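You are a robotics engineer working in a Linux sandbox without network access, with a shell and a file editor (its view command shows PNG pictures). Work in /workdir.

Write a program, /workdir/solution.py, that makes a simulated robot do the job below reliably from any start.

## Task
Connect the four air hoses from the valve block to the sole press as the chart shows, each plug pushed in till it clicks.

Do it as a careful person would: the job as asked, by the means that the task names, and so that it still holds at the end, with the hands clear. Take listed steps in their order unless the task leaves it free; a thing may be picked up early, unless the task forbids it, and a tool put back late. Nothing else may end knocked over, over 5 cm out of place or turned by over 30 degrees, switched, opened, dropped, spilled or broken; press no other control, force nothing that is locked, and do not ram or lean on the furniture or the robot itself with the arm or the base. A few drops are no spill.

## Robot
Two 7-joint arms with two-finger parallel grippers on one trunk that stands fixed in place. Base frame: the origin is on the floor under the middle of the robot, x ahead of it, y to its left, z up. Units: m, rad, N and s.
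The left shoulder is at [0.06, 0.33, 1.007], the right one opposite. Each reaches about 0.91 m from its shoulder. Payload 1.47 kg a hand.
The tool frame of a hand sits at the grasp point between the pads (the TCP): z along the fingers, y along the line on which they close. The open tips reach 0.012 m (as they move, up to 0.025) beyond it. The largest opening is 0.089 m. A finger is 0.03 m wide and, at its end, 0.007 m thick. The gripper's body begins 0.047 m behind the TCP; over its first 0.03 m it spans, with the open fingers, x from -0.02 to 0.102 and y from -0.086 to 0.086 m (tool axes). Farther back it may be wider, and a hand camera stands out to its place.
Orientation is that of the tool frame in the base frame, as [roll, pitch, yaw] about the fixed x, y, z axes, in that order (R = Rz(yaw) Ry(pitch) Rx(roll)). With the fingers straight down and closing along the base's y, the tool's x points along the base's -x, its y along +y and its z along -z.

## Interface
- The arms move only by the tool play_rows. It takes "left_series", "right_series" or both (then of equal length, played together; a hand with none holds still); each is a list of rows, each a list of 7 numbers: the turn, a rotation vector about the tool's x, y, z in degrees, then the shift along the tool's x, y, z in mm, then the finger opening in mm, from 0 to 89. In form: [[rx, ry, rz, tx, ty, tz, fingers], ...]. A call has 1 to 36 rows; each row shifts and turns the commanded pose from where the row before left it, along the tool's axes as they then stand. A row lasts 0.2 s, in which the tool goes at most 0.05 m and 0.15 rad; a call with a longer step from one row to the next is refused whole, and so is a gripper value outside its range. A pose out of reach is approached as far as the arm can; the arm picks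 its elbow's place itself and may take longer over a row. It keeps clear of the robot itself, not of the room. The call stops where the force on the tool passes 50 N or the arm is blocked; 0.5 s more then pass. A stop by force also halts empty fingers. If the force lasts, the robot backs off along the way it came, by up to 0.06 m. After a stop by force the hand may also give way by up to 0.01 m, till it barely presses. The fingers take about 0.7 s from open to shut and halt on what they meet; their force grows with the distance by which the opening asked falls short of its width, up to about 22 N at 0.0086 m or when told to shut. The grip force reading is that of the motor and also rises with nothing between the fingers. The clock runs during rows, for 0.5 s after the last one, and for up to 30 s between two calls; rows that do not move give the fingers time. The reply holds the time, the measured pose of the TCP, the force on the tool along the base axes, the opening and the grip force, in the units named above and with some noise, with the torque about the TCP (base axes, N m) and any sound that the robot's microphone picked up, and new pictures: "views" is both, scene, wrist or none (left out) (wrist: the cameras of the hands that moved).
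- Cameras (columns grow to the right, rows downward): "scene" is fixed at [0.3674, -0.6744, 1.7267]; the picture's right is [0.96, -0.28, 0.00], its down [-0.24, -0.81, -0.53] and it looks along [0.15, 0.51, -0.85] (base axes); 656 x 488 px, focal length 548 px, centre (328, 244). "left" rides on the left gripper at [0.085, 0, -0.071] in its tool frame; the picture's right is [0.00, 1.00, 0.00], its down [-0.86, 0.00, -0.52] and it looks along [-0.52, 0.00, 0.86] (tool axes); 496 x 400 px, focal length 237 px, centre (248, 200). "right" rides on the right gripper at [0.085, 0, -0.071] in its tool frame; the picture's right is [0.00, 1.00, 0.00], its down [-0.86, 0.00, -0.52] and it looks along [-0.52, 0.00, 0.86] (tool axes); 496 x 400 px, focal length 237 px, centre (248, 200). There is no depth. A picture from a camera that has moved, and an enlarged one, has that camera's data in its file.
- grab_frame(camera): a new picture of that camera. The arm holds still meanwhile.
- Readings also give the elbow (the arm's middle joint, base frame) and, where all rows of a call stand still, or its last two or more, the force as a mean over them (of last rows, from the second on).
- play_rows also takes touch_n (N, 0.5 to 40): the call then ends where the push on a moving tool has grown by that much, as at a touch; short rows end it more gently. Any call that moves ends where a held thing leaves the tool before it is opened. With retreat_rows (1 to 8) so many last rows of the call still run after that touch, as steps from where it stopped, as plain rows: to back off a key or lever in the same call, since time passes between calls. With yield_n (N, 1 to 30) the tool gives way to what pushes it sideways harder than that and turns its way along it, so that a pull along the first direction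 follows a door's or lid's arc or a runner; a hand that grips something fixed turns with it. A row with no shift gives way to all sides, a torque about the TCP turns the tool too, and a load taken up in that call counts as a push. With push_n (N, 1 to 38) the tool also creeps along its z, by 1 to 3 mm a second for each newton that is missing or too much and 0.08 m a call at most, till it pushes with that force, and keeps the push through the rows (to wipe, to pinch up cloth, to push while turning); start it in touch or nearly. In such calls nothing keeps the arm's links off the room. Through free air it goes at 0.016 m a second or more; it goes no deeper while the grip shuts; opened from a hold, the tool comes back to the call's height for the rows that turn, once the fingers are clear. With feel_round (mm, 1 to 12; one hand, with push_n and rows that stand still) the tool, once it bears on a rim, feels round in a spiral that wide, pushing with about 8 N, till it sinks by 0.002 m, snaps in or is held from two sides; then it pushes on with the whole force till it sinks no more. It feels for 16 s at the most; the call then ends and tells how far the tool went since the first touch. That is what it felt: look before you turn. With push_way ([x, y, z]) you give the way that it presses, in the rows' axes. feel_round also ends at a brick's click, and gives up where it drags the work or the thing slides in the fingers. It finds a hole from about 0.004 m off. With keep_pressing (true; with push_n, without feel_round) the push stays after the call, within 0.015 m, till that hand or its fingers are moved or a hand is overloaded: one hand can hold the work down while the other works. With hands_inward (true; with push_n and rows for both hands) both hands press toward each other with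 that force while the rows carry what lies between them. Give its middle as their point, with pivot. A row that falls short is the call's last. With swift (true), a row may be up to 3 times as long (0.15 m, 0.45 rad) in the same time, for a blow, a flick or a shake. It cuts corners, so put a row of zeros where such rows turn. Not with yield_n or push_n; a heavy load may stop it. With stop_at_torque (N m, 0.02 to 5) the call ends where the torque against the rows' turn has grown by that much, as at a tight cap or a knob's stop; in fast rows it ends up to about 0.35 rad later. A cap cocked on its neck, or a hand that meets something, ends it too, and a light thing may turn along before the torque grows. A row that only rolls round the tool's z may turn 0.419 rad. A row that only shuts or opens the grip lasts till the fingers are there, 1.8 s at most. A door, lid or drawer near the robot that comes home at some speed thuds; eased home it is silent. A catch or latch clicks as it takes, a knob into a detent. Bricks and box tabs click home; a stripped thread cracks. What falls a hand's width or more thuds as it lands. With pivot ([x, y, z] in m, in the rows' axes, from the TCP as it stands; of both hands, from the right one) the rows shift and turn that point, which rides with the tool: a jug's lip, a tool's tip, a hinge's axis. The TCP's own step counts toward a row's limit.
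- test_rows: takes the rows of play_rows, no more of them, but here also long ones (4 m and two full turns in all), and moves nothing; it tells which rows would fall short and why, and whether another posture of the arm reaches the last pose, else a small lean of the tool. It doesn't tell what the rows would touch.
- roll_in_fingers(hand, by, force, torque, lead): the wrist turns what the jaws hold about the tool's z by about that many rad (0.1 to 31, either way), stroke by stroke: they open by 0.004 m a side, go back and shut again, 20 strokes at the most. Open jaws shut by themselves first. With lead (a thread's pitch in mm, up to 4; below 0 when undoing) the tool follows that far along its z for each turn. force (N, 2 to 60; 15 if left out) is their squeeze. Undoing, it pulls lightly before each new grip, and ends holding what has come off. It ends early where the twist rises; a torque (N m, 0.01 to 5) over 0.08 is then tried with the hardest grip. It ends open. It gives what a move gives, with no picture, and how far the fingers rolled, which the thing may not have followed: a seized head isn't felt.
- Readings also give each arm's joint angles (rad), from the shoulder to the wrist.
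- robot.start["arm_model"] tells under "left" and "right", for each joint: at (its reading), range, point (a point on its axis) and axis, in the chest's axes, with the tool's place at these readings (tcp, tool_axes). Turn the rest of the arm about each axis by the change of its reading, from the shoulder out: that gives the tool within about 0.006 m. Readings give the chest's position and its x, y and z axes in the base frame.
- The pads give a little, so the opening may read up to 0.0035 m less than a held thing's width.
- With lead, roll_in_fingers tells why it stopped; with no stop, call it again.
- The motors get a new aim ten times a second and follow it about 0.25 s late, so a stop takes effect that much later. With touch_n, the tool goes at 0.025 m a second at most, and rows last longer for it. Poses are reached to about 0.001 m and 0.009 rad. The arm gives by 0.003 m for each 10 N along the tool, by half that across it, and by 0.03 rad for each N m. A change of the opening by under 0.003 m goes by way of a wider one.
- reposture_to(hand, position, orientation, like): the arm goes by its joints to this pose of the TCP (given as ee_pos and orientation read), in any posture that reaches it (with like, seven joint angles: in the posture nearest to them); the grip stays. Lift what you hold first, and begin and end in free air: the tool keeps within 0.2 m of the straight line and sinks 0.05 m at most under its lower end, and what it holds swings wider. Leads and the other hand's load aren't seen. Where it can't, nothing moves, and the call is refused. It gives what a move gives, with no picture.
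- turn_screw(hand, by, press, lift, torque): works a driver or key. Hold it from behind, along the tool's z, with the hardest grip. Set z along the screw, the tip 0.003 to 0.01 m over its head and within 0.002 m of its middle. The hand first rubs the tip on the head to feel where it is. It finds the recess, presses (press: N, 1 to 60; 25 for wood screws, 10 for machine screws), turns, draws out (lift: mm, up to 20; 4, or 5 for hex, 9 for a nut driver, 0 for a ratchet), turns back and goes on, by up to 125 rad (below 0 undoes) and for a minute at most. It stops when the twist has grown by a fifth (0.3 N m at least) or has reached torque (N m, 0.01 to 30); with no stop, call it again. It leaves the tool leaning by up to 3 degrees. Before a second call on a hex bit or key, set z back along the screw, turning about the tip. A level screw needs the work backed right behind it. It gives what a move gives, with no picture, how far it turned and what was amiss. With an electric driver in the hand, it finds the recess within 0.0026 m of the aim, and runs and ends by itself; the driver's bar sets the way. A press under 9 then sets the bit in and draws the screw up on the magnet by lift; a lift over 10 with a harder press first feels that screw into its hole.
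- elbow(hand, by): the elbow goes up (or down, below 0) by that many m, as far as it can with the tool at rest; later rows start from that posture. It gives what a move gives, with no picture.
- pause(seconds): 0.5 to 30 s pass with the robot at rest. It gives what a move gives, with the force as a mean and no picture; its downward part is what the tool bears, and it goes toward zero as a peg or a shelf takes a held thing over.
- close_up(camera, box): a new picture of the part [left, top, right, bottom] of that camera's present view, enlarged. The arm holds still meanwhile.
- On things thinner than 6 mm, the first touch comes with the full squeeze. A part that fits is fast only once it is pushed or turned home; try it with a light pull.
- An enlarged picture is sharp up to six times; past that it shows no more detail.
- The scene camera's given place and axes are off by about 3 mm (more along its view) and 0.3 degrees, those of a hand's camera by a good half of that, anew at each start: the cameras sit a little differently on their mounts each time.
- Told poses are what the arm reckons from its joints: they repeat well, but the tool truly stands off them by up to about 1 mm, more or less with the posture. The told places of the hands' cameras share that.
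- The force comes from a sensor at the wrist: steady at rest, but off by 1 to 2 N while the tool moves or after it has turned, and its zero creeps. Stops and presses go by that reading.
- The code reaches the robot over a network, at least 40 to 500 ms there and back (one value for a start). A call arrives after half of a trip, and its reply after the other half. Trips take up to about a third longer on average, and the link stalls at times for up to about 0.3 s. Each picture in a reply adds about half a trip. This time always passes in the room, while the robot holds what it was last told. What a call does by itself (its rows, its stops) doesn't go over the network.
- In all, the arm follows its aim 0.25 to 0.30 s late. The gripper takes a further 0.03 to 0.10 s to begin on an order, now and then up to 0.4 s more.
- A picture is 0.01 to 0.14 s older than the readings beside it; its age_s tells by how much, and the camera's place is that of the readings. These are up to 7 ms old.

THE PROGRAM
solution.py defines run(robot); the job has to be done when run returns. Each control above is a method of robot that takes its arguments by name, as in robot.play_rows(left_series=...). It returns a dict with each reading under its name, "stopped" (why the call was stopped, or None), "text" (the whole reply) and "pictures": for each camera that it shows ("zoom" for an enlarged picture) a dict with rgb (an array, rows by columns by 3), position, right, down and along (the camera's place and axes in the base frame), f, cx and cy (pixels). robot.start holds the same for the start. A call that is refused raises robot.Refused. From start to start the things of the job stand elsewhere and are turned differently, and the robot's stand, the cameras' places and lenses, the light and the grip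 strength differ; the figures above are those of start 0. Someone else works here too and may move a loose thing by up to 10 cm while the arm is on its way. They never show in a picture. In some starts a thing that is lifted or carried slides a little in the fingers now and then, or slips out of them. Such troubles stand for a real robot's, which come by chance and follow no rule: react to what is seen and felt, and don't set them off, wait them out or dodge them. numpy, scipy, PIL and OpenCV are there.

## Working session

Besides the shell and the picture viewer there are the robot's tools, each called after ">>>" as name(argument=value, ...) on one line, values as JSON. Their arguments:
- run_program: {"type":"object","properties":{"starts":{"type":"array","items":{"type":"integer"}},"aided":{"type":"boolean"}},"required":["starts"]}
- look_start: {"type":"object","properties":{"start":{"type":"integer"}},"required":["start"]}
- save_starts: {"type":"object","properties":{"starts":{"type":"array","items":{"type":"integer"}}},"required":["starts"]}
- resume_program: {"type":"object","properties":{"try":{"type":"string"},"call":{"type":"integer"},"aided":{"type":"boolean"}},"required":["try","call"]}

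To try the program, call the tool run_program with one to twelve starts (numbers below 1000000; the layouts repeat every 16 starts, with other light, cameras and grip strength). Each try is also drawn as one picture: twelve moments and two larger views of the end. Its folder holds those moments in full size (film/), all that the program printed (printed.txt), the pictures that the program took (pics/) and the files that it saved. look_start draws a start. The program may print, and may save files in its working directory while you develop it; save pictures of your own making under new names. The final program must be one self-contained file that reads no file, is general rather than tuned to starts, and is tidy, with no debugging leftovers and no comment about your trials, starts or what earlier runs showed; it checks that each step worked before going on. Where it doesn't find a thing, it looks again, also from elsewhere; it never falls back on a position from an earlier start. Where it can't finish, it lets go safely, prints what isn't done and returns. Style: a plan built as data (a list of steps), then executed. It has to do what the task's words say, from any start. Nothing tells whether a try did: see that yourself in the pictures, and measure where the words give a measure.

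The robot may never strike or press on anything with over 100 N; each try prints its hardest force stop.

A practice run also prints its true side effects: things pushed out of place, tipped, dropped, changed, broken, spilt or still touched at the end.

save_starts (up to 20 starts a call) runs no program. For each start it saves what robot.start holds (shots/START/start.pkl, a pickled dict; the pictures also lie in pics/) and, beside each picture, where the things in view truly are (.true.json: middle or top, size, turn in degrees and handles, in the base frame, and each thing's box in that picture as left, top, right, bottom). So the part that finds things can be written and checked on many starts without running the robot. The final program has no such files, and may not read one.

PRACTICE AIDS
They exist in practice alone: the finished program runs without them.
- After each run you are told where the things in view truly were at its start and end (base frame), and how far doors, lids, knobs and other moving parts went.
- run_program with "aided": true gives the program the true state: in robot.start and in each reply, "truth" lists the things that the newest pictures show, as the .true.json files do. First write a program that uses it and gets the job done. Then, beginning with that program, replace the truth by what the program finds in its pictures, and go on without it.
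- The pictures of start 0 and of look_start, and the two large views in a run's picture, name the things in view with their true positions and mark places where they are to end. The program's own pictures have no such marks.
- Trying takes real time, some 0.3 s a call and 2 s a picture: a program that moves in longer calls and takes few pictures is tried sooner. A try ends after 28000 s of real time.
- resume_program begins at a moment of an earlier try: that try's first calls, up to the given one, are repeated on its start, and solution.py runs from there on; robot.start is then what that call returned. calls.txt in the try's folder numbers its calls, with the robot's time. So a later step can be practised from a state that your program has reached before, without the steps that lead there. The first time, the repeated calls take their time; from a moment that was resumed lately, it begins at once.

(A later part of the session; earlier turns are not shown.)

```bash
cd /workdir && cat dev/p4_cell.py
```

```text
# ---------------------------------------------------------------- the work place

LEANS = np.radians((45, 53, 38))        # of the fingers against the plug's axis
GRIP_STATION = 0.003                    # where along the plug the fingers' corner passes its axis
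GRIP_DEPTH = 0.006                      # and by how much
DEEP_GRIP = 0.008
SHALLOW_GRIP = 0.0035                   # stays above a hose that lies beside the plug
GRIP_OPENING = 0.024
SIDE_SHIFTS = [(0, 0), (0.0025, 0), (-0.0025, 0)]      # of a grasp, across and along the plug
ALL_SHIFTS = ([(aside, along) for along in (0, 0.006, -0.006) for aside, _ in SIDE_SHIFTS]
              + [(2 * aside, -0.032) for aside, _ in SIDE_SHIFTS])      # these take the hose
FINGER_ROOM = GRIP_OPENING / 2 + FINGER_THICK
FINGER_CORNER = np.array([-FINGER_HALF, 0, FINGER_END])
PIN_LENGTH = TIP - COLLAR
ARCH_LOSS = 0.1                         # of a hose's reach, as it rises from an upright plug
STRIP = -0.19                           # the free strip before the fixtures, from the press's middle
STAGING, LOOKOUT, LIFT, HOVER = 0.26, 0.13, 0.07, 0.05      # heights over a grasp or a seat

# The hand behind the fingers as balls (x, y, z, radius) in tool axes.
HAND_BALLS = np.array(
    [(0, side * y, z, r) for side in (-1, 1) for y, z, r in ((25, -25, 17), (42, -48, 22), (22, -70, 28))]
    + [(0, 0, -100, 44), (0, 0, -138, 48), (0, 0, -178, 42), (0, 0, -220, 48), (0, 0, -265, 55),
       (-47, 0, -100, 27), (92, 0, -82, 21), (68, 0, -100, 12), (48, 0, -116, 12)]) / 1000

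Route = namedtuple("Route", "cost arm joints lean side poses")


def grasp_for(plug, lean, depth=GRIP_DEPTH):
    """The tool pose that takes a lying plug, leaning back over its hose (below 0: over its pin)."""
    lying = axes_from(np.sign(lean) * plug.axes[:, 2], UP)
    axes = lying @ turn(-abs(lean) * LEFT)
    station = np.interp(abs(lean), (max(LEANS), np.pi / 2), (GRIP_STATION, -FINGER_HALF))
    return Pose(plug.place + lying @ (-depth, 0, station) - axes @ FINGER_CORNER, axes)


def held_at(lean, depth):
    """The pose in the hand of a plug that is taken so."""
    plug = Pose(np.zeros(3), axes_from(AHEAD, UP))
    return compose(inverse(grasp_for(plug, lean, depth)), plug)


def seat_for(socket, held, side):
    """The tool pose, with the hand toward the heading side, at which a held plug is home."""
    axes = axes_from(-UP, toward(side)) @ axes_from(held.axes[:, 2], -UP).T
    return Pose(socket - axes @ placed(held, COLLAR * UP), axes)


def in_pads(held):
    """A plug's pose in the hand once the pads have squeezed it into their middle."""
    return Pose(held.place * (1, 0, 1), axes_from(held.axes[:, 2] * (1, 0, 1), held.axes[:, 0]))


def grip_depth(held):
    """How far the fingers' corner reaches past a held plug's axis."""
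    return (held.place - FINGER_CORNER) @ axes_from(held.axes[:, 2], -UP)[:, 0]


def carry_path(start, end, yaw, arch, via=()):
    """The poses from start to end, turning by yaw about the vertical and passing arch over the end."""
    corners = np.array([start.place, *via, end.place])[:, :2]
    run = np.r_[0, np.cumsum(length(np.diff(corners, axis=0)))]
    count = 2 + int(max(run[-1] / 0.025, np.hypot(yaw, np.pi / 2) / 0.09))
    unturned = Pose(end.place, turn(-yaw * UP) @ end.axes)
    top = max(start.place[2], end.place[2] + arch)
    poses = []
    for part in np.linspace(0, 1, count):
        place = [np.interp(part * run[-1], run, column) for column in corners.T]
        height = np.interp(part, (0, 0.25, 0.85, 1), (start.place[2], top, top, end.place[2]))
        poses.append(Pose(np.r_[place, height], turn(part * yaw * UP) @ between(start, unturned, part).axes))
    return poses


class Bench:
    """The fixtures, what is plugged into them, and the ways of a hand among them."""

    def __init__(self, valves, press):
        self.level = (valves.place[2] + press.place[2]) / 2
        self.fixtures = [(VALVE_BLOCK, valves), (SOLE_PRESS, press)]
        self.ports = {name: placed(pose, port) for fixture, pose in self.fixtures
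                      for name, port in fixture["ports"].items()}
        self.plugged = {}           # port: colour
        self.strip = compose(press, Pose(np.array([STRIP, 0.17, FLAT]), np.eye(3)))

    def gap(self, points):
        """The distance of points from the fixtures with their sockets and seated plugs."""
        tops = [port + (COLLAR - BOOT) * (name in self.plugged) * UP for name, port in self.ports.items()]
        off = points[..., None, :] - tops
        gaps = [np.hypot(*np.maximum(0, [length(off[..., :2]) - SOCKET_RADIUS, off[..., 2]])).min(-1)]
        for fixture, pose in self.fixtures:
            x0, x1, y0, y1, top = np.array(fixture["boxes"]).T
            x, y, z = np.moveaxis(placed(inverse(pose), points)[..., None], -2, 0)
            outside = np.maximum(0, [np.maximum(x0 - x, x - x1), np.maximum(y0 - y, y - y1), z - top])
            gaps.append(np.linalg.norm(outside, axis=0).min(-1))
        return np.min(gaps, axis=0)

    def hose_gap(self, points):
        """The distance of points from where the connected hoses roughly hang."""
        line = [np.zeros((1, 3))]
        for first, last in itertools.combinations(self.plugged, 2):
            if self.plugged[first] == self.plugged[last]:
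                line += [np.linspace(self.ports[first], self.ports[last], 25) + rise * UP for rise in (0.04, 0.07)]
        return length(points[..., None, :] - np.concatenate(line)).min(-1)

    def hand_gaps(self, poses):
        """At each pose, how far the hand's body is from anything solid, and from the hoses."""
        balls = np.array([placed(pose, HAND_BALLS[:, :3]) for pose in poses])
        solid = np.minimum(self.gap(balls), balls[..., 2] - self.level)
        return (solid - HAND_BALLS[:, 3]).min(1), (self.hose_gap(balls) - HAND_BALLS[:, 3]).min(1)

    def finger_gap(self, poses, opening):
        skin = [(x, side * (opening / 2 + thick), z) for x in np.linspace(-FINGER_HALF, FINGER_HALF, 5)
                for z in (FINGER_END, 0.017, 0.01, -0.005, -0.02) for side in (-1, 1)
                for thick in (0, FINGER_THICK if z > 0.01 else 0.013)]
        return self.gap(np.array([placed(pose, skin) for pose in poses])).min()

    def arm_gap(self, arm, track):
        """How near the hand and the forearm come to anything solid in these postures."""
        poses, pivots, _ = zip(*(arm.forward(joints) for joints in track))
        forearm = np.array([np.linspace(points[3], points[5], 7) for points in pivots])
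        return min(self.hand_gaps(poses)[0].min(), np.minimum(self.gap(forearm), forearm[..., 2] - self.level).min() - 0.065)

    def leeway(self, grasp):
        """How far the fingers and the hand stay from anything solid on their way down to a grasp."""
        way = [shifted(grasp, rise * UP) for rise in (0.004, 0.015, 0.04, 0.08)]
        return min(self.finger_gap(way, GRIP_OPENING), self.hand_gaps(way)[0].min() / 2)

    def free_grasp(self, plug, lean, shifts):
        """The grasp for a plug, with one of the shifts where a fixture is near; None if there is no room."""
        axes = axes_from(plug.axes[:, 2], UP)
        grasps = [shifted(grasp_for(plug, lean), axes @ (0, *shift)) for shift in shifts]
        leeways = np.minimum([self.leeway(grasp) for grasp in grasps], 0.004)
        best = np.argmax(leeways - 0.06 * length(shifts) + (leeways > 0.001))
        return grasps[best] if leeways[best] > 0.001 else None

    def can_seat(self, seat, held):
        """Whether a plug held so can be pushed home: enough of it in the pads, and room for the hand."""
        return grip_depth(held) > 0.002 and self.finger_gap([seat], 2 * CORNER + 0.002) > 0 and self.hand_gaps([seat])[0][0] > 0

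    def is_loose(self, tail):
        return all(length(tail - self.ports[name]) > 0.001 for name in self.plugged)

    def detour(self, start, socket, tail):
        """Where to draw a hose first, so that its loose tail isn't dragged in among the fixtures."""
        span, via = length(tail - start), []
        dragged = socket + (span - ARCH_LOSS) * unit(tail - socket)
        if self.is_loose(tail) and self.gap(np.r_[dragged[:2], tail[2]]) < 0.07:
            first, last = placed(inverse(self.strip), [start, tail])[:, 1]
            for distance in np.arange(0.02, 0.42, 0.01):
                if length(tail - socket) < span - 0.7 * ARCH_LOSS:
                    return via
                via = [placed(self.strip, (-0.02, first + distance * np.sign(first - last), 0))]
                tail = via[0] + min(span, length(tail - via[0])) * unit(tail - via[0])
        return []

    def carries(self, grasp, held, port, tail):
        """The free ways (cost, side, poses) from a grasp to over a port, best first.

        tail is where the hose leads; the hand stays on the other side of the plug.
        """
        socket, start = self.ports[port], shifted(grasp, LIFT * UP)
        via = self.detour(grasp.place, socket, tail)
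        pointing = heading(grasp.axes @ held.axes[:, 2])
        found = []
        for side in np.radians(np.arange(90, 271, 10)):
            seat = seat_for(socket, held, side)
            solid, soft = self.hand_gaps([seat, shifted(seat, 0.04 * UP), shifted(seat, -0.06 * seat.axes[:, 2])])
            if solid.min() < 0.004:
                continue
            apart = abs(wrap(heading(tail - socket) - side))
            cost = (0.3 * abs(wrap(side - np.pi)) + 3 * max(0, 1.9 - apart) ** 2
                    + 100 * max(0, 0.015 - solid.min()) + 40 * max(0, 0.02 - soft.min()))
            for yaw in wrap(side - pointing) + 2 * np.pi * np.array([-1, 0, 1]):
                ways = []
                for arch in (0.01, 0.05, 0.09) if abs(yaw) < 4 else ():
                    poses = carry_path(start, shifted(seat, HOVER * UP), yaw, arch, via)
                    pins = np.array([placed(compose(pose, held), TIP * UP) for pose in poses])
                    solid_way, soft_way = self.hand_gaps(poses)
                    bearing = np.unwrap([heading(tail - pin) for pin in pins]) - np.linspace(pointing, pointing + yaw, len(pins))
                    if solid_way.min() > 0.012 and self.gap(pins).min() > 0.025:
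                        brush = min(soft_way.min(), self.hose_gap(pins[:-3]).min() - 0.02)
                        ways.append((cost + 0.2 * abs(yaw) + 5 * arch + 40 * max(0, 0.015 - brush)
                                     + 4 * max(0, 0.8 - np.abs(wrap(bearing[len(pins) // 3:])).min()), side, poses))
                found += sorted(ways, key=lambda way: way[0])[:1]
        return sorted(found, key=lambda way: way[0])

    def routes(self, arm, joints, lean, carries):
        """The carries that this arm can make from this posture, best first."""
        approach = carries and arm.follow(joints, subdivide(arm.forward(joints)[0], [shifted(carries[0][2][0], -LIFT * UP)], 0.04))
        found = []
        for cost, side, poses in carries if approach else ():
            if found and cost > min(route.cost for route in found) + 0.5:
                break
            track = arm.follow(approach[-1], poses + [shifted(poses[-1], -(HOVER + 0.01) * UP)])
            if track and self.arm_gap(arm, track[-2::-4]) > 0.01:
                strain = max(map(arm.strain, approach + track)) + arm.strain(track[-1])
                jerk = np.abs(np.diff(approach + track[1:-1], axis=0)).max()
                found.append(Route(cost + strain + 3 * jerk, arm, joints, lean, side, poses))
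        return sorted(found, key=lambda route: route.cost)

    def best_routes(self, arms, plug, port, tail):
        """The best route for each hand, lean and posture that can take this plug to the port."""
        found = []
        for rank, lean in enumerate(LEANS):
            grasp = self.free_grasp(plug, lean, SIDE_SHIFTS)
            carries = grasp and self.carries(grasp, held_at(lean, GRIP_DEPTH), port, tail)
            for arm in arms if carries else ():
                for joints in arm.postures(shifted(grasp, STAGING * UP)):
                    found += [route._replace(cost=route.cost + rank) for route in self.routes(arm, joints, lean, carries)[:1]]
            if found and min(route.cost for route in found) < 5:
                break
        return sorted(found, key=lambda route: route.cost)

    def rests(self, plug, tail, lead, clutter):
        """Poses on the free strip for a plug, about lead away from its tail, the best first."""
        grid = itertools.product(np.arange(-0.05, 0.035, 0.01), np.arange(-0.5, 0.51, 0.02), (0,))
        spots = placed(self.strip, list(grid))
        ways = unit((spots - tail) * (0.3, 1, 0))
        bodies = spots + np.array([-0.015, 0, 0.015])[:, None, None] * ways
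        room = KDTree(np.r_[clutter, [-UP]]).query(bodies)[0].min(0)
        beyond = length(spots - tail) - max(length(plug.place - tail), length(lead))
        cost = (0.5 * length(spots - plug.place) + np.abs(beyond + 0.02)
                + 40 * np.maximum(0, beyond) * (not self.is_loose(tail))
                + 30 * np.maximum(0, 0.026 - room) + 5 * np.maximum(0, 0.045 - room)
                + 10 * np.maximum(0, 0.04 - self.gap(spots))
                + 4 * np.maximum(0, 0.09 - self.gap(spots + 0.08 * UP))
                + 4 * np.maximum(0, 0.12 - (spots - tail) @ unit(lead)))
        return [Pose(spots[k], axes_from(ways[k], UP)) for k in cost.argsort()[[0, 2, 6]]]

    def removals(self, arms, plug, rests, shifts):
        """The routes that lift an awkward plug from any side to over one of the rests, best first."""
        found = []
        for lean in np.radians((88, -88, 70, -70, 50, -50, 40)):
            grasp = self.free_grasp(plug, lean, shifts)
            if grasp is None:
                continue
            staging, start = shifted(grasp, STAGING * UP), shifted(grasp, LIFT * UP)
            hold = compose(inverse(Pose(plug.place, axes_from(plug.axes[:, 2], UP))), grasp)
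            risk = (25 * max(0, 0.02 - self.hand_gaps([grasp, start])[1].min()) - 0.7 * abs(lean)
                    + 150 * max(0, 0.007 - self.leeway(grasp))
                    + 15 * length(grasp.place - grasp_for(plug, lean).place))
            ways = []
            for rest in rests:
                end = shifted(compose(rest, hold), LIFT * UP)
                yaw = wrap(heading(rest.axes[:, 2]) - heading(plug.axes[:, 2]))
                paths = [carry_path(start, end, yaw, arch) for arch in (0, 0.05, 0.1)]
                ways += [poses for poses in paths if self.finger_gap(poses[1:], GRIP_OPENING) > 0.008][:1]
            for arm in arms if ways else ():
                for joints, (rank, poses) in itertools.product(arm.postures(staging), enumerate(ways)):
                    track = arm.follow(joints, subdivide(staging, [grasp], 0.04) + poses + [shifted(poses[-1], -LIFT * UP)])
                    if track and self.arm_gap(arm, track[::3]) > 0:
                        cost = max(map(arm.strain, track)) + risk + 0.3 * rank
                        found.append(Route(cost, arm, joints, lean, None, poses))
        return sorted(found, key=lambda route: route.cost)
```

```bash
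cd /workdir && cat dev/p1_geo.py dev/p3_arm.py dev/hook.py
```

```text
"""Connect the four air hoses between the valve block and the sole press as the chart shows.

The plugs lie flat and the sockets point up. A hand therefore takes a plug leaning back over the
hose, swings it upright, lines the pin up with the socket by its own camera and pushes until the
latch is heard. Lengths are in metres, angles in radians and forces in newtons.
"""
import itertools
from collections import namedtuple

import cv2
import numpy as np
from scipy.optimize import least_squares
from scipy.sparse.csgraph import dijkstra
from scipy.spatial import KDTree
from scipy.spatial.transform import Rotation

HANDS = ("left", "right")
COLOURS = ("green", "red", "blue", "yellow")
AHEAD, LEFT, UP = np.eye(3)
BENCH_GUESS = 0.74          # a standard bench; its real height is measured

# A plug, along its own z from the middle of the coloured hexagon toward the pin.
BODY, COLLAR, TIP, BOOT = 0.0115, 0.0185, 0.0285, -0.0195
FLAT, CORNER, PIN = 0.007, 0.00808, 0.0027      # radii
HOSE_RADIUS = 0.0023
SOCKET_RADIUS, RING_RADIUS, SOCKET_HEIGHT = 0.0089, 0.004, 0.021

# The two fixtures in their own axes (x away from the worker, z up from the bench): the top of
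# each socket, and their solid parts as boxes (x from, x to, y from, y to, height). The press's
# last two boxes keep the hands away from what stands behind it.
VALVE_BLOCK = dict(
    name="valve block",
    ports={"1": (0, 0.075, 0.056), "2": (0, 0.025, 0.056),
           "3": (0, -0.025, 0.056), "4": (0, -0.075, 0.056)},
    boxes=[(-0.037, 0.019, -0.105, 0.105, 0.036), (0.019, 0.054, -0.09, 0.09, 0.033),
           (-0.02, 0.002, -0.125, 0.125, 0.006)])
SOLE_PRESS = dict(
    name="sole press",
    ports={"INNER": (0.09, 0, 0.072), "OUTER": (-0.09, 0, 0.072),
           "HEEL": (0, 0.173, 0.072), "TOE": (0.004, -0.143, 0.072)},
    boxes=[(-0.117, 0.134, -0.171, 0.2, 0.012), (-0.055, 0.055, -0.103, 0.133, 0.028),
           (0.05, 0.11, -0.019, 0.019, 0.05), (-0.11, -0.05, -0.019, 0.019, 0.05),
           (-0.019, 0.019, 0.133, 0.193, 0.05), (-0.019, 0.019, -0.162, -0.103, 0.05),
           (0.09, 0.175, -0.13, -0.083, 0.365), (0.175, 0.6, -0.2, 0.2, 0.3),
           (0.125, 0.6, 0.2, 0.8, 0.3)])

# The hand in tool axes.
FINGER_HALF, FINGER_END, FINGER_THICK = 0.015, 0.0248, 0.0075
WIDE_OPEN = 0.089
CAMERA_PLACE = np.array([0.085, 0, -0.071])
CAMERA_AXES = np.array([[0, 1, 0], [-0.8563, 0, -0.5165], [-0.5165, 0, 0.8563]]).T
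FINGER_SLANT = 0.64                                     # of an open finger's back in the picture
OPEN_TIPS_SPAN = 0.104                                  # between their outer corners
OPEN_TIPS_MIDDLE = np.array([0, 0.0184, 0.1057])        # in camera axes

Pose = namedtuple("Pose", "place axes")


class Setback(Exception):
    """A step did not work; it may be tried again."""


# ---------------------------------------------------------------- geometry

def length(v):
    return np.linalg.norm(v, axis=-1)


def unit(v):
    v = np.asarray(v, float)
    return v / np.maximum(length(v), 1e-12)[..., None]


def turn(vector):
    return cv2.Rodrigues(np.asarray(vector, float))[0]


def turn_vector(matrix):
    return cv2.Rodrigues(np.ascontiguousarray(matrix))[0][:, 0]


def heading(v):
    return np.arctan2(v[1], v[0])


def toward(angle):
    return np.array([np.cos(angle), np.sin(angle), 0.0])


def wrap(angle):
    return (angle + np.pi) % (2 * np.pi) - np.pi


def axes_from(z, near_x):
    z = unit(z)
    x = unit(near_x - z * (near_x @ z))
    return np.column_stack([x, np.cross(z, x), z])


def compose(a, b):
    return Pose(a.place + a.axes @ b.place, a.axes @ b.axes)


def inverse(a):
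    return Pose(-a.axes.T @ a.place, a.axes.T)


def shifted(a, by):
    return Pose(a.place + by, a.axes)


def placed(a, points):
    return a.place + np.asarray(points, float) @ a.axes.T


def between(a, b, part):
    return Pose(a.place + part * (b.place - a.place),
                a.axes @ turn(part * turn_vector(a.axes.T @ b.axes)))


def subdivide(start, goals, step=0.025, swing=0.1):
    """The poses from start through all goals, in steps no longer than step and swing."""
    poses = []
    for goal in goals:
        count = 1 + int(max(length(goal.place - start.place) / step,
                            length(turn_vector(start.axes.T @ goal.axes)) / swing))
        poses += [between(start, goal, (i + 1) / count) for i in range(count)]
        start = goal
    return poses


def looking(eye, target, high=0.0):
    """The tool pose that puts the hand's camera at eye, with target so high over mid picture."""
    along = unit(target - eye)
    right = unit(np.cross(-AHEAD, along))
    axes = np.column_stack([right, np.cross(along, right), along]) @ turn(-high * AHEAD) @ CAMERA_AXES.T
    axes = axes_from(axes[:, 2], axes[:, 0])
    return Pose(eye - axes @ CAMERA_PLACE, axes)

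# ---------------------------------------------------------------- the arms

MOST_ROWS = 36


class Arm:
    """One arm: its kinematics, its moves and its camera."""

    def __init__(self, robot, name):
        self.robot, self.name, self.reply = robot, name, robot.start
        model = robot.start["arm_model"][name]
        chest = Pose(np.array(robot.start["chest position"]), np.array(robot.start["chest axes"]).T)
        tool_x, _, tool_z = np.array(model["tool_axes"]) @ chest.axes.T
        self.model_joints = np.array(model["at"])
        self.model_tool = Pose(placed(chest, model["tcp"]), axes_from(tool_z, tool_x))
        self.pivots = placed(chest, model["point"])
        self.hinges = unit(np.array(model["axis"]) @ chest.axes.T)
        self.low, self.high = np.array(model["range"]).T
        self.shoulder = self.pivots[0]
        self.aim, self.opening, self.heard = self.pose, WIDE_OPEN, ""
        self.first_shot = robot.start["pictures"][name]
        self.gains, self.offset = grey_gains(self.first_shot["rgb"]), np.zeros(3)

    def reading(self, what):
        return np.array(self.reply[f"{self.name}_{what}"], float)

    @property
    def pose(self):
        return Pose(self.reading("ee_pos"), Rotation.from_euler("xyz", self.reading("orientation")).as_matrix())

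    @property
    def joints(self):
        return self.reading("joint angles")

    @property
    def force(self):
        return self.reading("mean force" if f"{self.name}_mean force" in self.reply else "ft_force")

    @property
    def holding(self):
        return self.opening == 0 and self.reading("grip_width") > 2 * FLAT - 0.003

    @property
    def empty(self):
        return self.reading("grip_width") < 0.001

    # Kinematics.

    def forward(self, joints):
        """The tool's pose at these joint angles, with each joint's point and axis."""
        axes, shift = np.eye(3), np.zeros(3)
        pivots, hinges = np.empty((7, 3)), np.empty((7, 3))
        for k, change in enumerate(joints - self.model_joints):
            pivots[k], hinges[k] = axes @ self.pivots[k] + shift, axes @ self.hinges[k]
            axes = axes @ turn(change * self.hinges[k])
            shift = pivots[k] - axes @ self.pivots[k]
        return compose(Pose(shift, axes), self.model_tool), pivots, hinges

    def solve(self, goal, joints, rounds=40):
        """The joint angles nearest to the given ones that reach goal, or None."""
        for _ in range(rounds):
            pose, pivots, hinges = self.forward(joints)
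            miss = np.r_[goal.place - pose.place, 0.3 * turn_vector(goal.axes @ pose.axes.T)]
            if miss @ miss < 1e-6:
                return joints
            slopes = np.hstack([np.cross(hinges, pose.place - pivots), 0.3 * hinges])
            step = slopes @ np.linalg.solve(slopes.T @ slopes + (1e-4 + 0.1 * miss @ miss) * np.eye(6), miss)
            joints = np.clip(joints + step / max(1, np.abs(step).max() / 0.4), self.low + 0.05, self.high - 0.05)
        return None

    def strain(self, joints):
        """How awkward a posture is: joints near their ends, the elbow straight or swung out."""
        spare = np.minimum(joints - self.low, self.high - joints)
        return (np.sum(np.maximum(0, 1 - spare / 0.4) ** 2) * 3 + max(0, 1.2 - joints[3]) ** 2 * 4
                + (np.sin(joints[1]) * np.sin(joints[2])) ** 2 + 0.05 * joints[2] ** 2)

    def follow(self, joints, poses):
        """The joint angles at each of the poses, or None where the arm can't go smoothly."""
        track = [joints]
        for pose in poses:
            track.append(self.solve(pose, track[-1], 10))
            if track[-1] is None or np.abs(track[-1] - track[-2]).max() > 0.7:
                return None
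        return track[1:]

    def postures(self, goal):
        """The different postures with the elbow up that reach goal, easiest first."""
        wrist = goal.place - 0.25 * goal.axes[:, 2] - self.shoulder
        found = []
        for forearm, bend in ((0, 1.3), (-1.6, 1.3), (1.6, 1.3), (0, -0.6)):
            seed = np.array([heading(wrist) * self.hinges[0, 2], 0.3, 0, 1.8, forearm, bend, 0])
            tool, _, hinges = self.forward(seed)
            seed[6] = wrap(turn_vector(goal.axes @ tool.axes.T) @ hinges[6])
            for roll in (seed[6], -2.6 * np.sign(seed[6])):
                joints = self.solve(goal, np.r_[seed[:6], roll])
                if joints is not None and all(np.abs(joints - other)[4:].max() > 0.8 for other in found):
                    found.append(joints)
        return sorted(found, key=self.strain)

    # Moves.

    def rows(self, poses):
        steps = [compose(inverse(a), b) for a, b in zip([self.aim] + poses, poses)]
        rows = [np.r_[np.degrees(turn_vector(step.axes)), 1000 * step.place, 1000 * self.opening] for step in steps]
        return {f"{self.name}_series": np.array(rows).tolist()}

    def reaches(self, poses):
        some = poses[::-1][::1 + len(poses) // MOST_ROWS][::-1]
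        try:
            return "fall short" not in self.robot.test_rows(**self.rows(some))["text"]
        except self.robot.Refused:
            return False

    def move(self, *goals, step=0.025, swing=0.1, still=0, touch=None):
        """Go straight through the goals; with touch, tells whether a touch of that force ended it."""
        poses = subdivide(self.aim, goals, step, swing) + [goals[-1]] * still
        options = {"touch_n": touch} if touch else {}
        for first in range(0, len(poses), MOST_ROWS):
            part = poses[first:first + MOST_ROWS]
            self.reply = self.robot.play_rows(**self.rows(part), **options)
            self.aim = part[-1]
            self.heard += self.reply.get("heard") or ""
            if self.reply["stopped"] or "out of reach" in self.reply["text"]:
                self.aim = self.pose
                if touch and self.reply["stopped"]:
                    return True
                raise Setback(self.reply["stopped"] or f"the {self.name} hand fell short")
        return False

    def settle(self, goal):
        """Go to goal in free air, and make up for what the joints leave short."""
        self.move(goal, step=0.015, still=1)
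        for _ in range(2):
            miss = goal.place - self.pose.place
            if length(miss) > 0.0005:
                self.move(Pose(self.aim.place + miss, goal.axes @ self.pose.axes.T @ self.aim.axes), still=1)

    def grip(self, opening):
        self.opening = opening
        self.move(self.aim, still=2)

    def reposture(self, joints):
        """Go to this posture by the joints; tells whether the robot found a way."""
        goal = self.forward(joints)[0]
        try:
            self.reply = self.robot.reposture_to(
                hand=self.name, position=goal.place.tolist(), like=joints.tolist(),
                orientation=Rotation.from_matrix(goal.axes).as_euler("xyz").tolist())
        except self.robot.Refused:
            return False
        self.aim = self.pose
        if self.reply["stopped"]:
            raise Setback(self.reply["stopped"])
        return True

    # The camera.

    def look(self, target=None, span=None):
        """A new picture; with target, an enlarged one that is about span wide at that point."""
        if target is None:
            return View(self.robot.grab_frame(camera=self.name)["pictures"][self.name], self.gains, self.offset)
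        shot = self.first_shot
        size = np.array(shot["rgb"].shape[1::-1])
        local = (placed(inverse(self.pose), target) - CAMERA_PLACE) @ CAMERA_AXES
        scale = shot["f"] / max(local[2], 0.05)
        half = size / 2 * np.clip(span * scale / size[0], 1 / 6, 1)
        middle = np.clip((shot["cx"], shot["cy"]) + scale * local[:2], half, size - half)
        reply = self.robot.close_up(camera=self.name, box=np.r_[middle - half, middle + half].tolist())
        return View(reply["pictures"]["zoom"], self.gains, self.offset)



# ======== DEV HOOK
import time, functools, pickle, traceback
np.set_printoptions(precision=4, suppress=True, linewidth=200)
import builtins, sys
_TR = open('trace.txt', 'w')
def print(*a):
    builtins.print(*a, file=_TR, flush=True)
    if sys.exc_info()[0] not in (None, Setback) and str(a[0]).startswith('Setback'): builtins.print(traceback.format_exc(), file=_TR)
    if str(a[0])[:1] not in ' #': builtins.print(*a)
def _f(x):
    if isinstance(x, Plug): return 'P(%s z=%s room %.3f)' % (x.place, x.axes[:, 2].round(3), x.room)
    if isinstance(x, Pose): return 'P(%s z=%s)' % (x.place, x.axes[:, 2].round(3))
    if isinstance(x, Route): return 'R(%s c%.1f l%d s%d)' % (x.arm.name, x.cost, round(np.degrees(x.lean)), round(np.degrees(x.side or 0)))
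    if isinstance(x, Arm): return x.name
    if isinstance(x, View): return 'view'
    if isinstance(x, (list, tuple)): return '[' + ', '.join(_f(y) for y in x[:4]) + ']'
    if isinstance(x, (float, np.floating)): return '%.4f' % x
    return str(x)
class _Link:
    n = 0; clock = 0; detail = False
    def __init__(s, r): s.r = r; s.start = r.start; s.Refused = r.Refused
    def __getattr__(s, k):
        def call(**a):
            _Link.n += 1
            try: r = getattr(s.r, k)(**a)
            except s.Refused as e: _Link.n -= 1; print('   #%d REFUSED' % _Link.n, k, e); raise
            _Link.clock = r.get('clock', _Link.clock)
            if r.get('stopped') or r.get('heard') or 'short' in r['text']:
                print('   #%d' % _Link.n, k, r.get('stopped'), 'HEARD %s' % r['heard'] if r.get('heard') else '', [l for l in r['text'].split('\n') if 'short' in l])
            return r
        return call
def _trace(owner, name, args=()):
    f = getattr(owner, name) if owner else globals()[name]
    @functools.wraps(f)
    def g(*a, **k):
        r = f(*a, **k)
        print('  #%d t=%.0f' % (_Link.n, _Link.clock), name, *[_f(a[i]) for i in args], '->', _f(r)); return r
    setattr(owner, name, g) if owner else globals().__setitem__(name, g)
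for _n, _a in dict(survey=(), find_fixture=(), find_plugs=(1,), measure_plug=(2,), push_home=(), lay_down=(), draw_out=(), measure_held=(), line_up=(), push=(), lay_aside=(), inspect=()).items():
    if hasattr(Job, _n): _trace(Job, _n, _a)
_trace(Bench, 'best_routes'); _trace(None, 'mount_offset'); _trace(Bench, 'removals'); _trace(Bench, 'rests')
_LOG = []
_fs = fit_shape
def fit_shape(views, colour, *a):
    r = _fs(views, colour, *a); _S.append(round(float(r[1]), 2))
    if colour == 'brass': print('     socket', r[0].place, _S.pop()); _LOG.append(('socket', _Link.n, a[1], r[0], views[-1].eye, views[-1].axes))
    return r
_S = []
_fp = fit_plug
def fit_plug(view, colour, guess, *a, **k):
    _S.clear(); r = _fp(view, colour, guess, *a, **k); print('     supports', _S); _LOG.append(('plug', _Link.n, guess, r, view.eye, view.axes, colour, a, k)); return r
_mv = Arm.move
def _move(s, *g, **k):
    r = _mv(s, *g, **k)
    if _Link.detail:
        print('      aim-pose', ((s.aim.place - s.pose.place) * 1000).round(1), 'pos', s.pose.place, 'F', s.force, 'w', s.reading('grip_width'), s.reading('grip_force'))
        _LOG.append(('move', _Link.n, s.name, tuple(s.aim), tuple(s.pose), s.joints, s.force, s.reading('torque')))
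    return r
Arm.move = _move
_gr = Arm.grip
def _grip(s, o):
    _gr(s, o)
    if o < .05: print('   #%d grip' % _Link.n, s.name, o, s.pose.place, 'w', s.reading('grip_width'), s.reading('grip_force'), 'q', s.joints.round(2))
Arm.grip = _grip
_pu = Job.push
def _push(s, *a):
    _Link.detail = True; _LOG.append(('push', _Link.n))
    try: return _pu(s, *a)
    finally: _Link.detail = False
Job.push = _push
_co = Job.connect
def _connect(s, step, *a):
    print('#%d t=%.0f STEP' % (_Link.n, _Link.clock), tuple(step))
    _LOG.append(('state', _Link.n, [tuple(p) for _, p in s.bench.fixtures], dict(s.bench.plugged), [(a.gains, a.offset) for a in s.arms], tuple(step)))
    return _co(s, step, *a)
Job.connect = _connect
_run = run
def run(robot):
    t = time.time()
    try: _run(_Link(robot))
    finally:
        print('calls', _Link.n, 'clock', _Link.clock, 'real %.0f' % (time.time() - t))
        pickle.dump([[tuple(y)[:2] if isinstance(y, (Pose, Plug)) else y for y in x] for x in _LOG], open('log.pkl', 'wb'))
```

```bash
cd /workdir && cat dev/p2_vision.py
```

```text
# ---------------------------------------------------------------- pictures

# Hue, half its range in degrees, and the least saturation.
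TINTS = dict(red=(-3, 14, 0.3), yellow=(52, 11, 0.3), green=(137, 24, 0.3), blue=(224, 15, 0.36),
             brass=(41, 13, 0.27))


class View:
    """A picture with its camera."""

    def __init__(self, shot, gains=1.0, offset=(0, 0, 0)):
        self.axes = np.column_stack([shot["right"], shot["down"], shot["along"]])
        self.eye = np.asarray(shot["position"]) + self.axes @ offset
        self.focal = shot["f"]
        self.centre = np.array([shot["cx"], shot["cy"]]) - 0.5
        self.rgb = cv2.GaussianBlur((shot["rgb"] * gains).astype(np.float32), (0, 0), 0.7)
        self.hsv = cv2.cvtColor(self.rgb, cv2.COLOR_RGB2HSV)
        self.bright = np.ascontiguousarray(self.hsv[..., 2])
        self.size = np.array(self.bright.shape[::-1])
        self.tints = {}

    def project(self, points):
        local = (points - self.eye) @ self.axes
        return self.centre + self.focal * local[..., :2] / np.maximum(local[..., 2:], 1e-3)

    def shows(self, points, border=0):
        pixels = self.project(points)
        return np.all((pixels >= border) & (pixels <= self.size - 1 - border), axis=-1)

    def ray(self, pixels):
        flat = (np.asarray(pixels) - self.centre) / self.focal
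        return unit(flat @ self.axes[:, :2].T + self.axes[:, 2])

    def on_level(self, pixels, level):
        ray = self.ray(pixels)
        return self.eye + ray * (level - self.eye[2]) / np.minimum(ray[..., 2:], -1e-3)

    def grain(self, point):
        """The size of a pixel at that point."""
        return (point - self.eye) @ self.axes[:, 2] / self.focal

    def tint(self, name):
        """How strongly each pixel has this colour."""
        if name not in self.tints:
            hue, spread, least = TINTS[name]
            off = np.abs((self.hsv[..., 0] - hue + 180) % 360 - 180)
            saturation = self.hsv[..., 1]
            self.tints[name] = (saturation * self.bright * np.clip((spread - off) / 4 + 0.5, 0, 1)
                                * np.clip(2 * saturation / least - 0.8, 0, 1))
        return self.tints[name]

    def mask(self, name):
        tint = self.tint(name)
        nearby = cv2.dilate(tint, np.ones((5, 5)))
        vivid = self.hsv[..., 1] > TINTS[name][2]
        return ((tint > np.maximum(14, 0.35 * nearby)) & vivid).astype(np.uint8)

    def read(self, image, points):
        return sample(image, self.project(points))


def sample(image, pixels):
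    grid = np.asarray(pixels, np.float32)
    flat = grid.reshape(-1, grid.shape[-2], 2)
    return cv2.remap(np.asarray(image, np.float32), flat, None, cv2.INTER_LINEAR,
                     borderMode=cv2.BORDER_REPLICATE).reshape(grid.shape[:-1] + image.shape[2:])


def blobs(mask, least=1):
    """The pixels (column, row) of each connected part of a mask."""
    count, labels, stats, _ = cv2.connectedComponentsWithStats(mask.astype(np.uint8))
    found = []
    for label in range(1, count):
        left, top, width, height, area = stats[label]
        if area >= least:
            part = labels[top:top + height, left:left + width] == label
            found.append(np.argwhere(part)[:, ::-1] + (left, top))
    return found


def grey_gains(rgb):
    """The channel gains that take a camera's colour cast off the grey things that it sees."""
    pixels = rgb.reshape(-1, 3)[::5].astype(float)
    gains = np.ones(3)
    for tolerance in (0.25, 0.12):
        even = pixels * gains
        grey = (np.ptp(even, axis=1) < tolerance * even.max(1)) & (np.abs(even.max(1) - 155) < 85)
        if grey.any():
            gains = 1 / np.median(pixels[grey] / pixels[grey].mean(1, keepdims=True), axis=0)
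    return gains


def mount_offset(views):
    """How far a hand's camera sits from its told place, judged by the open fingertips."""
    bright = np.max([view.bright for view in views], axis=0)
    view, fine, corners = views[0], 8, []
    for side in (-1, 1):
        tip = OPEN_TIPS_MIDDLE + (side * OPEN_TIPS_SPAN / 2, 0, 0)
        first = view.centre + view.focal * tip[:2] / tip[2] + (-side * 30, -14)
        rows, columns = np.mgrid[:44 * fine, :60 * fine] / fine
        patch = sample(bright, first + np.dstack([side * columns, rows]))
        patch -= np.percentile(patch, 8)
        behind = cv2.dilate(patch, np.ones((6 * fine + 1,) * 2))
        finger = max(blobs(patch < np.maximum(25, 0.4 * behind)), key=len)
        outer = np.zeros(len(patch))
        np.maximum.at(outer, finger[:, 1], finger[:, 0])
        top = np.argmax(np.bincount(finger[:, 1]) > 6 * fine)
        flank = np.arange(top + 3 * fine, min(top + 17 * fine, len(patch)))
        if top == 0 or len(flank) < 8 * fine:
            return None
        low, corner, high = np.percentile(outer[flank] - FINGER_SLANT * (flank - top), (20, 50, 80))
        if high - low > 0.8 * fine:
            return None
        corners.append(first + np.array([side * corner, top]) / fine)
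    depth = OPEN_TIPS_SPAN * view.focal / (corners[1][0] - corners[0][0])
    middle = (np.mean(corners, axis=0) - view.centre) / view.focal
    return OPEN_TIPS_MIDDLE - depth * np.r_[middle, 1] if abs(corners[0][1] - corners[1][1]) < 2.5 else None


# ---------------------------------------------------------------- finding the fixtures

def spot_fixture(view, fixture, bench):
    """The rough pose of a fixture from the pattern of its brass sockets, or None."""
    pattern = np.array(list(fixture["ports"].values()))
    level = bench + pattern[0, 2] - SOCKET_HEIGHT / 2
    spots = []
    for blob in blobs(cv2.morphologyEx(view.mask("brass"), cv2.MORPH_CLOSE, np.ones((2, 2))), 6):
        spot = view.on_level(blob.mean(0), level)
        if 0.009 < (np.ptp(blob, axis=0).max() + 1) * view.grain(spot) < 0.045:
            spots.append(spot)
    best, least = None, 0.008
    span = pattern[-1] - pattern[0]
    for first, last in itertools.permutations(spots, 2):
        yaw = wrap(heading(last - first) - heading(span))
        if abs(length(last - first) - length(span)) > 0.015 or abs(yaw) > np.pi / 3:
            continue
        axes = turn(yaw * UP)
        pose = Pose((first + last - axes @ (pattern[0] + pattern[-1])) / 2, axes)
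        miss = length(placed(pose, pattern)[:, None] - spots).min(1).max()
        if miss < least:
            best, least = Pose(np.r_[pose.place[:2], bench], axes), miss
    return best


def socket_mouth(view, near, reach):
    """The pixel of the socket's hole nearest to a point, and how clearly it shows (up to 1)."""
    cell = 0.0005
    half = int((reach + 0.01) / cell)
    rows, columns = np.mgrid[-half:half + 1, -half:half + 1] * cell
    grid = near + np.dstack([rows, columns, 0 * rows])
    brass = view.read(view.tint("brass"), grid)
    brass /= np.maximum(cv2.dilate(brass, np.ones((15, 15))), 30)
    radius = np.hypot(*np.mgrid[-18:19, -18:19]) * cell
    face, hole = (radius > 0.005) & (radius < 0.008), radius < 0.003
    inside = cv2.filter2D(brass, -1, hole / hole.sum())
    angle = np.arctan2(*np.mgrid[-18:19, -18:19])
    sectors = [face & (np.cos(angle - k * np.pi / 3) > 0.8) for k in range(6)]
    around = np.array([cv2.filter2D(brass, -1, sector / sector.sum()) for sector in sectors])
    score = cv2.GaussianBlur((around.min(0) + around.mean(0)) / 2 - inside, (0, 0), 1)
    best = np.unravel_index(score.argmax(), score.shape)
    return view.project(grid[best]), score[best]


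def measure_fixture(view, fixture, rough):
    """The pose of a fixture, with the bench's height, from the holes of its sockets, or None."""
    pattern = np.array(list(fixture["ports"].values()))
    mouths = [socket_mouth(view, port, 0.018) for port in placed(rough, pattern)]
    seen = [score > 0.3 for _, score in mouths]
    if sum(seen) < 3:
        return None
    pixels = np.array([pixel for pixel, _ in mouths])[seen]

    def pose(x):
        return Pose(rough.place + x[:3], turn(x[3] * UP) @ rough.axes)

    fit = least_squares(lambda x: (view.project(placed(pose(x), pattern[seen])) - pixels).ravel(),
                        np.zeros(4))
    return pose(fit.x) if np.abs(fit.fun).max() * view.grain(rough.place) < 0.0015 else None


# ---------------------------------------------------------------- reading the chart

def print_pattern(ink):
    """Lettering cut to its outline and scaled, so that two can be compared by a dot product."""
    left, top, width, height = cv2.boundingRect(ink.astype(np.uint8))
    if width < 3 or height < 3:
        return np.zeros(32 * 96)
    cut = ink[top:top + height, left:left + width].astype(np.float32)
    cut = cv2.GaussianBlur(cut, (0, 0), height / 12, borderType=cv2.BORDER_CONSTANT)
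    cut = cv2.resize(cut, (96, 32), interpolation=cv2.INTER_AREA).ravel()
    return unit(cut - cut.mean())


def read_labels(cells, words):
    """Which of the words stands in each black cell, or None where that isn't plain."""
    seen, known = [], []
    for cell in cells:
        dark = cell < np.mean(np.percentile(cell, (5, 95)))
        parts = blobs(dark, 50)
        if not parts:
            return None
        box = np.zeros(cell.shape, np.uint8)
        cv2.fillConvexPoly(box, cv2.convexHull(max(parts, key=len).astype(np.int32)), 1)
        seen.append(print_pattern(cv2.erode(box, np.ones((7, 7)), borderValue=0) & ~dark))
    for word in words:
        sheet = np.zeros((120, 500), np.uint8)
        cv2.putText(sheet, word, (20, 95), cv2.FONT_HERSHEY_SIMPLEX, 3, 1, 11)
        known.append(print_pattern(sheet))
    likeness = np.array(seen) @ np.array(known).T
    ranked = sorted((sum(likeness[row, k] for row, k in enumerate(order)), order)
                    for order in itertools.permutations(range(len(words))))
    (second, _), (best, order) = ranked[-2:]
    plain = min(likeness[row, k] for row, k in enumerate(order)) > 0.5 and best > second + 0.2
    return [words[k] for k in order] if plain else None


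def read_chart(view):
    """The chart's rows, one for each valve in turn, as (valve, hose colour, cylinder), or None."""
    bars = []
    for colour in COLOURS:
        lines = []
        for blob in blobs(view.mask(colour), 80):
            short, long = sorted(cv2.minAreaRect(blob.astype(np.float32))[1])
            if 7 * short < long < 40 * short and len(blob) > 0.7 * (short + 1) * (long + 1):
                middle = blob.mean(0)
                along = np.linalg.svd(blob - middle, full_matrices=False)[2][0]
                along *= np.sign((view.ray(middle - along) - view.ray(middle + along)) @ LEFT)
                lines.append((len(blob), colour, [middle - along * long / 2, middle + along * long / 2]))
        if not lines:
            return None
        bars.append(max(lines, key=lambda line: line[0])[1:])
    across = bars[0][1][1] - bars[0][1][0]
    bars.sort(key=lambda bar: bar[1][0] @ (-across[1], across[0]))
    ends = np.float32([end for _, pair in bars for end in pair])
    square = np.float32([(x, 50 + 80 * row) for row in range(4) for x in (110, 430)])
    warp = cv2.findHomography(ends, square)[0]
    if warp is None or length(cv2.perspectiveTransform(ends[None], warp)[0] - square).max() > 10:
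        return None
    rows = np.split(cv2.warpPerspective(view.bright, warp, (660, 320), borderValue=255), 4)
    cylinders = read_labels([row[:, 430:635] for row in rows], list(SOLE_PRESS["ports"]))
    return cylinders and list(zip(VALVE_BLOCK["ports"], [colour for colour, _ in bars], cylinders))


# ---------------------------------------------------------------- finding plugs

def spot_plugs(view, colour, level):
    """Rough poses of the plugs of one colour, taken to lie flat with their axis at that level."""
    mask = view.mask(colour)
    fine = cv2.resize(mask.astype(np.float32), None, fx=2, fy=2, interpolation=cv2.INTER_CUBIC) > 0.5
    pixels = np.dstack(np.meshgrid(np.arange(view.size[0]), np.arange(view.size[1])))
    grain = cv2.resize(np.minimum(view.grain(view.on_level(pixels, level)), 0.004), None, fx=2, fy=2)
    thickness = cv2.distanceTransform(fine.astype(np.uint8), cv2.DIST_L2, 5) * grain / 2
    angles = np.radians(np.arange(0, 360, 4))
    along = np.array([toward(angle) for angle in angles])
    across = np.cross(UP, along)
    plugs = []
    for core in blobs(thickness > 0.0047, 3):
        centre = view.on_level((core.mean(0) - 0.5) / 2, level)
        if np.ptp(core, axis=0).max() * view.grain(centre) / 2 > 0.032:
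            continue

        def mean(image, stations, sides):
            s, t = np.array(list(itertools.product(stations, sides))).T / 1000
            return view.read(image, centre + along[:, None] * s[:, None] + across[:, None] * t[:, None]).mean(1)

        light = mean(view.bright, (-6, 0, 6), (0,)).mean()
        body = mean(mask, (-10, -6, 6, 10), (-6, 0, 6))
        clear = 1 - mean(mask, (-8, 0, 8), (-12, -10, 10, 12))
        collar = 1 - mean(mask, (18, 21, 24, 27), (-2, 0, 2))
        boot = mean(view.bright < 0.5 * light, (-18, -16, -14), (-2, 0, 2))
        hose = np.max([mean(mask, (-23, -26, -29, -32), (side,)) * (1 - abs(side) / 10)
                       for side in range(-3, 4)], axis=0)
        score = 2 * body + clear + collar + boot + hose
        best = score.argmax()
        if body[best] > 0.7 and clear[best] > 0.5 and hose[best] + boot[best] > 0.6:
            plugs.append((score[best], Pose(centre, axes_from(along[best], UP))))
    return [plug for _, plug in sorted(plugs, key=lambda pair: -pair[0])]


def is_new(plug, known):
    return all(length(plug.place - other.place) > 0.03 for other in known)


def room_beside(view, plug, colours):
    """How far from a plug's axis the nearest hose of these colours lies, where the fingers go."""
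    sides = np.arange(-0.03, 0.0305, 0.001)
    grid = [[(HOSE_RADIUS - FLAT, side, station) for side in sides] for station in (-0.002, 0.003, 0.008)]
    points = placed(Pose(plug.place, axes_from(plug.axes[:, 2], UP)), grid)
    return min([np.abs(sides)[view.read(view.mask(colour), points).mean(0) > 0.3].min(initial=1)
                for colour in colours], default=1)


def trace_hose(views, colour, level):
    """Points in space on a hose: those that have its colour in all the views."""
    masks = []
    for view in views:
        broad = cv2.morphologyEx(view.mask(colour), cv2.MORPH_OPEN, np.ones((25, 25)))
        thin = view.mask(colour) > cv2.dilate(broad, np.ones((15, 15)))
        masks.append(cv2.GaussianBlur(thin.astype(np.float32), (0, 0), 1.5))
    pixels = np.argwhere((masks[0] > 0.5) & (masks[0] > 0.9 * cv2.dilate(masks[0], np.ones((3, 3)))))[:, ::-1]
    if not len(pixels):
        return np.zeros((0, 3))
    pixels = pixels[::1 + len(pixels) // 1500]
    points = np.array([views[0].on_level(pixels, level + rise) for rise in np.arange(-0.03, 0.22, 0.001)])
    agreement = np.prod([view.read(mask, points) * view.shows(points) for view, mask in zip(views[1:], masks[1:])], axis=0)
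    plateau = agreement > 0.9 * agreement.max(0)
    lowest, highest = plateau.argmax(0), len(points) - 1 - plateau[::-1].argmax(0)
    sure = (agreement.max(0) > 0.3) & (highest - lowest < 35)
    return points[(lowest + highest) // 2, np.arange(len(pixels))][sure]


def hose_handles(points, anchor):
    """Poses on a traced hose near its far end from the anchor, the farthest first."""
    if not len(points):
        return
    apart = length(points[:, None] - points)
    links = np.where(apart < 0.06, apart * (1 + apart / 0.1), 0)
    run = dijkstra(links, indices=length(points - anchor).argmin())
    end = run[np.isfinite(run)].max()
    for station in np.arange(end - 0.055, max(0.16, end - 0.2), -0.015):
        near = apart[np.abs(run - station).argmin()] < 0.015
        spread = points[near] - points[near].mean(0)
        along = unit((run[near] - run[near].mean()) @ spread)
        if np.ptp(spread @ along) > 0.02 and abs(along[2]) < 0.7:
            yield Pose(points[near].mean(0), axes_from(along * (1, 1, 0), UP))


# ---------------------------------------------------------------- fitting shapes to edges

Edges = namedtuple("Edges", "points along inner tinted")


def edge(first, last, inner=None, count=7):
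    """Points on a straight edge; with inner, the colour lies on that point's side of it."""
    first, last = np.asarray(first, float), np.asarray(last, float)
    points = first + np.linspace(0.12, 0.88, count)[:, None] * (last - first)
    return Edges(points, np.tile(unit(last - first), (count, 1)),
                 np.tile(first if inner is None else inner, (count, 1)), np.full(count, inner is not None))


def join(edges):
    return Edges(*(np.concatenate(part) for part in zip(*edges)))


def plug_outline(eye, held=False):
    """The edges of a plug that show from eye, in its own axes; fingers shade a held one's sides."""
    faces = np.array([toward(k * np.pi / 3) for k in range(6)])
    facing = faces @ eye >= min(FLAT, max(faces @ eye))
    edges = []
    for k in range(6):
        before, after = (CORNER * toward((k + side) * np.pi / 3) for side in (-0.5, 0.5))
        if facing[k]:
            for station in (BODY, -BODY):
                edges.append(edge(before + station * UP, after + station * UP, FLAT * faces[k]))
            edges.append(edge(before + COLLAR * UP, after + COLLAR * UP, count=5))
        if facing[k] and facing[(k + 1) % 6]:
            edges.append(edge(after - BODY * UP, after + BODY * UP))
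            edges.append(edge(after + BODY * UP, after + COLLAR * UP, count=5))
        elif (facing[k] or facing[(k + 1) % 6]) and not held:
            edges.append(edge(after - BODY * UP, after + BODY * UP, np.zeros(3), 14))
    if held:
        for side in (-PIN, PIN):
            rim = side * unit(np.cross(UP, eye))
            edges.append(edge(rim + (COLLAR + 0.002) * UP, rim + (TIP - 0.002) * UP))
    return join(edges)


def socket_outline(eye):
    """The edges of a socket's brass that show from eye, from the middle of its top."""
    facing = heading(eye)
    edges = []
    for side in (-1, 1):
        rim = SOCKET_RADIUS * toward(facing + side * np.arccos(min(1, SOCKET_RADIUS / length(eye[:2]))))
        edges.append(edge(rim, rim - 0.013 * UP, -0.006 * UP, 16))
    far = facing + np.pi if eye[2] > 0 else facing
    arcs = [(SOCKET_RADIUS, far + np.linspace(-1.3, 1.3, 24), lambda point: point - 0.002 * UP)]
    if unit(eye)[2] > 0.15:
        arcs.append((RING_RADIUS, np.linspace(0, 2 * np.pi, 24, endpoint=False), lambda point: 2 * point))
    for radius, angles, inner in arcs:
        points = radius * np.array([toward(angle) for angle in angles])
        edges.append(Edges(points, unit(np.cross(UP, points)), inner(points), np.full(len(points), True)))
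    return join(edges)


def trace_edges(view, colour, pose, edges, reach):
    """Search across each edge point: its pixel, the edge's normal, and how sure it is (0 to 1)."""
    pixels = view.project(placed(pose, edges.points))
    along = unit(view.project(placed(pose, edges.points + 1e-4 * edges.along)) - pixels)
    normal = along[:, ::-1] * (1, -1)
    inward = np.sum((view.project(placed(pose, edges.inner)) - pixels) * normal, axis=1) > 0
    normal[inward] *= -1
    span = max(3.0, reach / view.grain(pose.place))
    offsets = np.arange(-np.ceil(span) - 4, np.ceil(span) + 4.1, 0.5)
    lines = pixels[:, None] + offsets[:, None] * normal[:, None]
    rgb = np.mean([sample(view.rgb, lines + k * along[:, None]) for k in range(-3, 4)], axis=0)
    rgb = cv2.blur(rgb, (3, 1))
    hue, saturation, bright = np.moveaxis(cv2.cvtColor(rgb, cv2.COLOR_RGB2HSV), 2, 0)
    off = np.abs((hue - TINTS[colour][0] + 180) % 360 - 180)
    tint = saturation * bright / (bright + 25) * np.clip((40 - off) / 20, 0, 1)
    slope = length(rgb[:, 6:-10] - rgb[:, 10:-6])
    contrast = slope / (bright[:, 8:-8] + 25)
    ends = (tint[:, 16:] < 0.6 * tint[:, :-16]) & (tint[:, :-16] > 0.1)
    sure = np.clip(contrast / 0.08 - 0.3, 0, 1) * np.where(edges.tinted[:, None] & ~ends, 0.2, 1)
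    sure *= (slope >= np.roll(slope, 1, 1)) & (slope > np.roll(slope, -1, 1))
    sure[:, [0, -1]] = 0
    offsets = offsets[8:-8]
    best = np.argmax(sure * np.sqrt(contrast) * np.exp(-(offsets / span) ** 2), axis=1)
    index = np.arange(len(best))
    low, top, high = (slope[index, best + k] for k in (-1, 0, 1))
    shift = offsets[best] + 0.25 * np.clip((high - low) / np.maximum(2 * top - low - high, 1e-9), -1, 1)
    return pixels + shift[:, None] * normal, normal, sure[index, best] * view.shows(placed(pose, edges.points), 5)


def fit_shape(views, colour, outline, guess, doubt, reaches):
    """Fit a shape's pose to its edges in the views.

    doubt is how far guess may be off along and about its own axes. Returns the pose and the
    share of the outline that the last view bears out.
    """
    doubt, x = np.asarray(doubt), np.zeros(6)

    def pose(x):
        return compose(guess, Pose(x[:3] * doubt[:3], turn(x[3:] * doubt[3:])))

    def misses(x, view, edges, pixels, normal, _):
        return np.sum((view.project(placed(pose(x), edges.points)) - pixels) * normal, axis=1)

    for reach in reaches:
        traces = []
        for view in views:
            edges = outline(placed(inverse(pose(x)), view.eye))
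            pixels, normal, sure = trace_edges(view, colour, pose(x), edges, reach)
            traces.append((view, edges, pixels, normal, sure * (edges.tinted | (reach < 0.002))))
        used = np.concatenate([trace[-1] for trace in traces])
        slack = max(0.6, 0.15 * reach / views[-1].grain(guess.place))
        for _ in range(5):
            miss, *moved = (np.concatenate([misses(x + step, *trace) for trace in traces])
                            for step in 1e-3 * np.eye(7, 6, -1))
            slopes = (np.array(moved) - miss) * 1e3
            weighted = slopes * used / (1 + (miss / slack) ** 2)
            x = x - np.linalg.solve(weighted @ slopes.T + np.eye(6), weighted @ miss + x)
    borne_out = traces[-1][-1] * np.exp(-(misses(x, *traces[-1]) / 1.5) ** 2)
    return pose(x), 0.6 * borne_out[edges.tinted].mean() + 0.4 * borne_out.mean()


def fit_plug(view, colour, guess, held=False):
    """The exact pose of a plug near guess, however it has rolled, tipped or slid, or None."""
    doubt = (0.004, 0.0015, 0.004, 0.05, 0.2, 0.2) if held else (0.02, 0.008, 0.008, 0.2, 0.2, 0.2)
    best, most = None, 0.6
    for slide, tip, roll in itertools.product((0, 0.007, -0.007), (0, 0.5, -0.5), (0, 0.35, -0.35)):
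        start = compose(guess, Pose(slide * UP, turn(tip * LEFT) @ turn(roll * UP)))
        plug, support = fit_shape([view], colour, lambda eye: plug_outline(eye, held), start, doubt,
                                  (0.005, 0.003, 0.0015, 0.0008))
        if support > most:
            best, most = plug, support
        if most > 0.82:
            break
    return best
```

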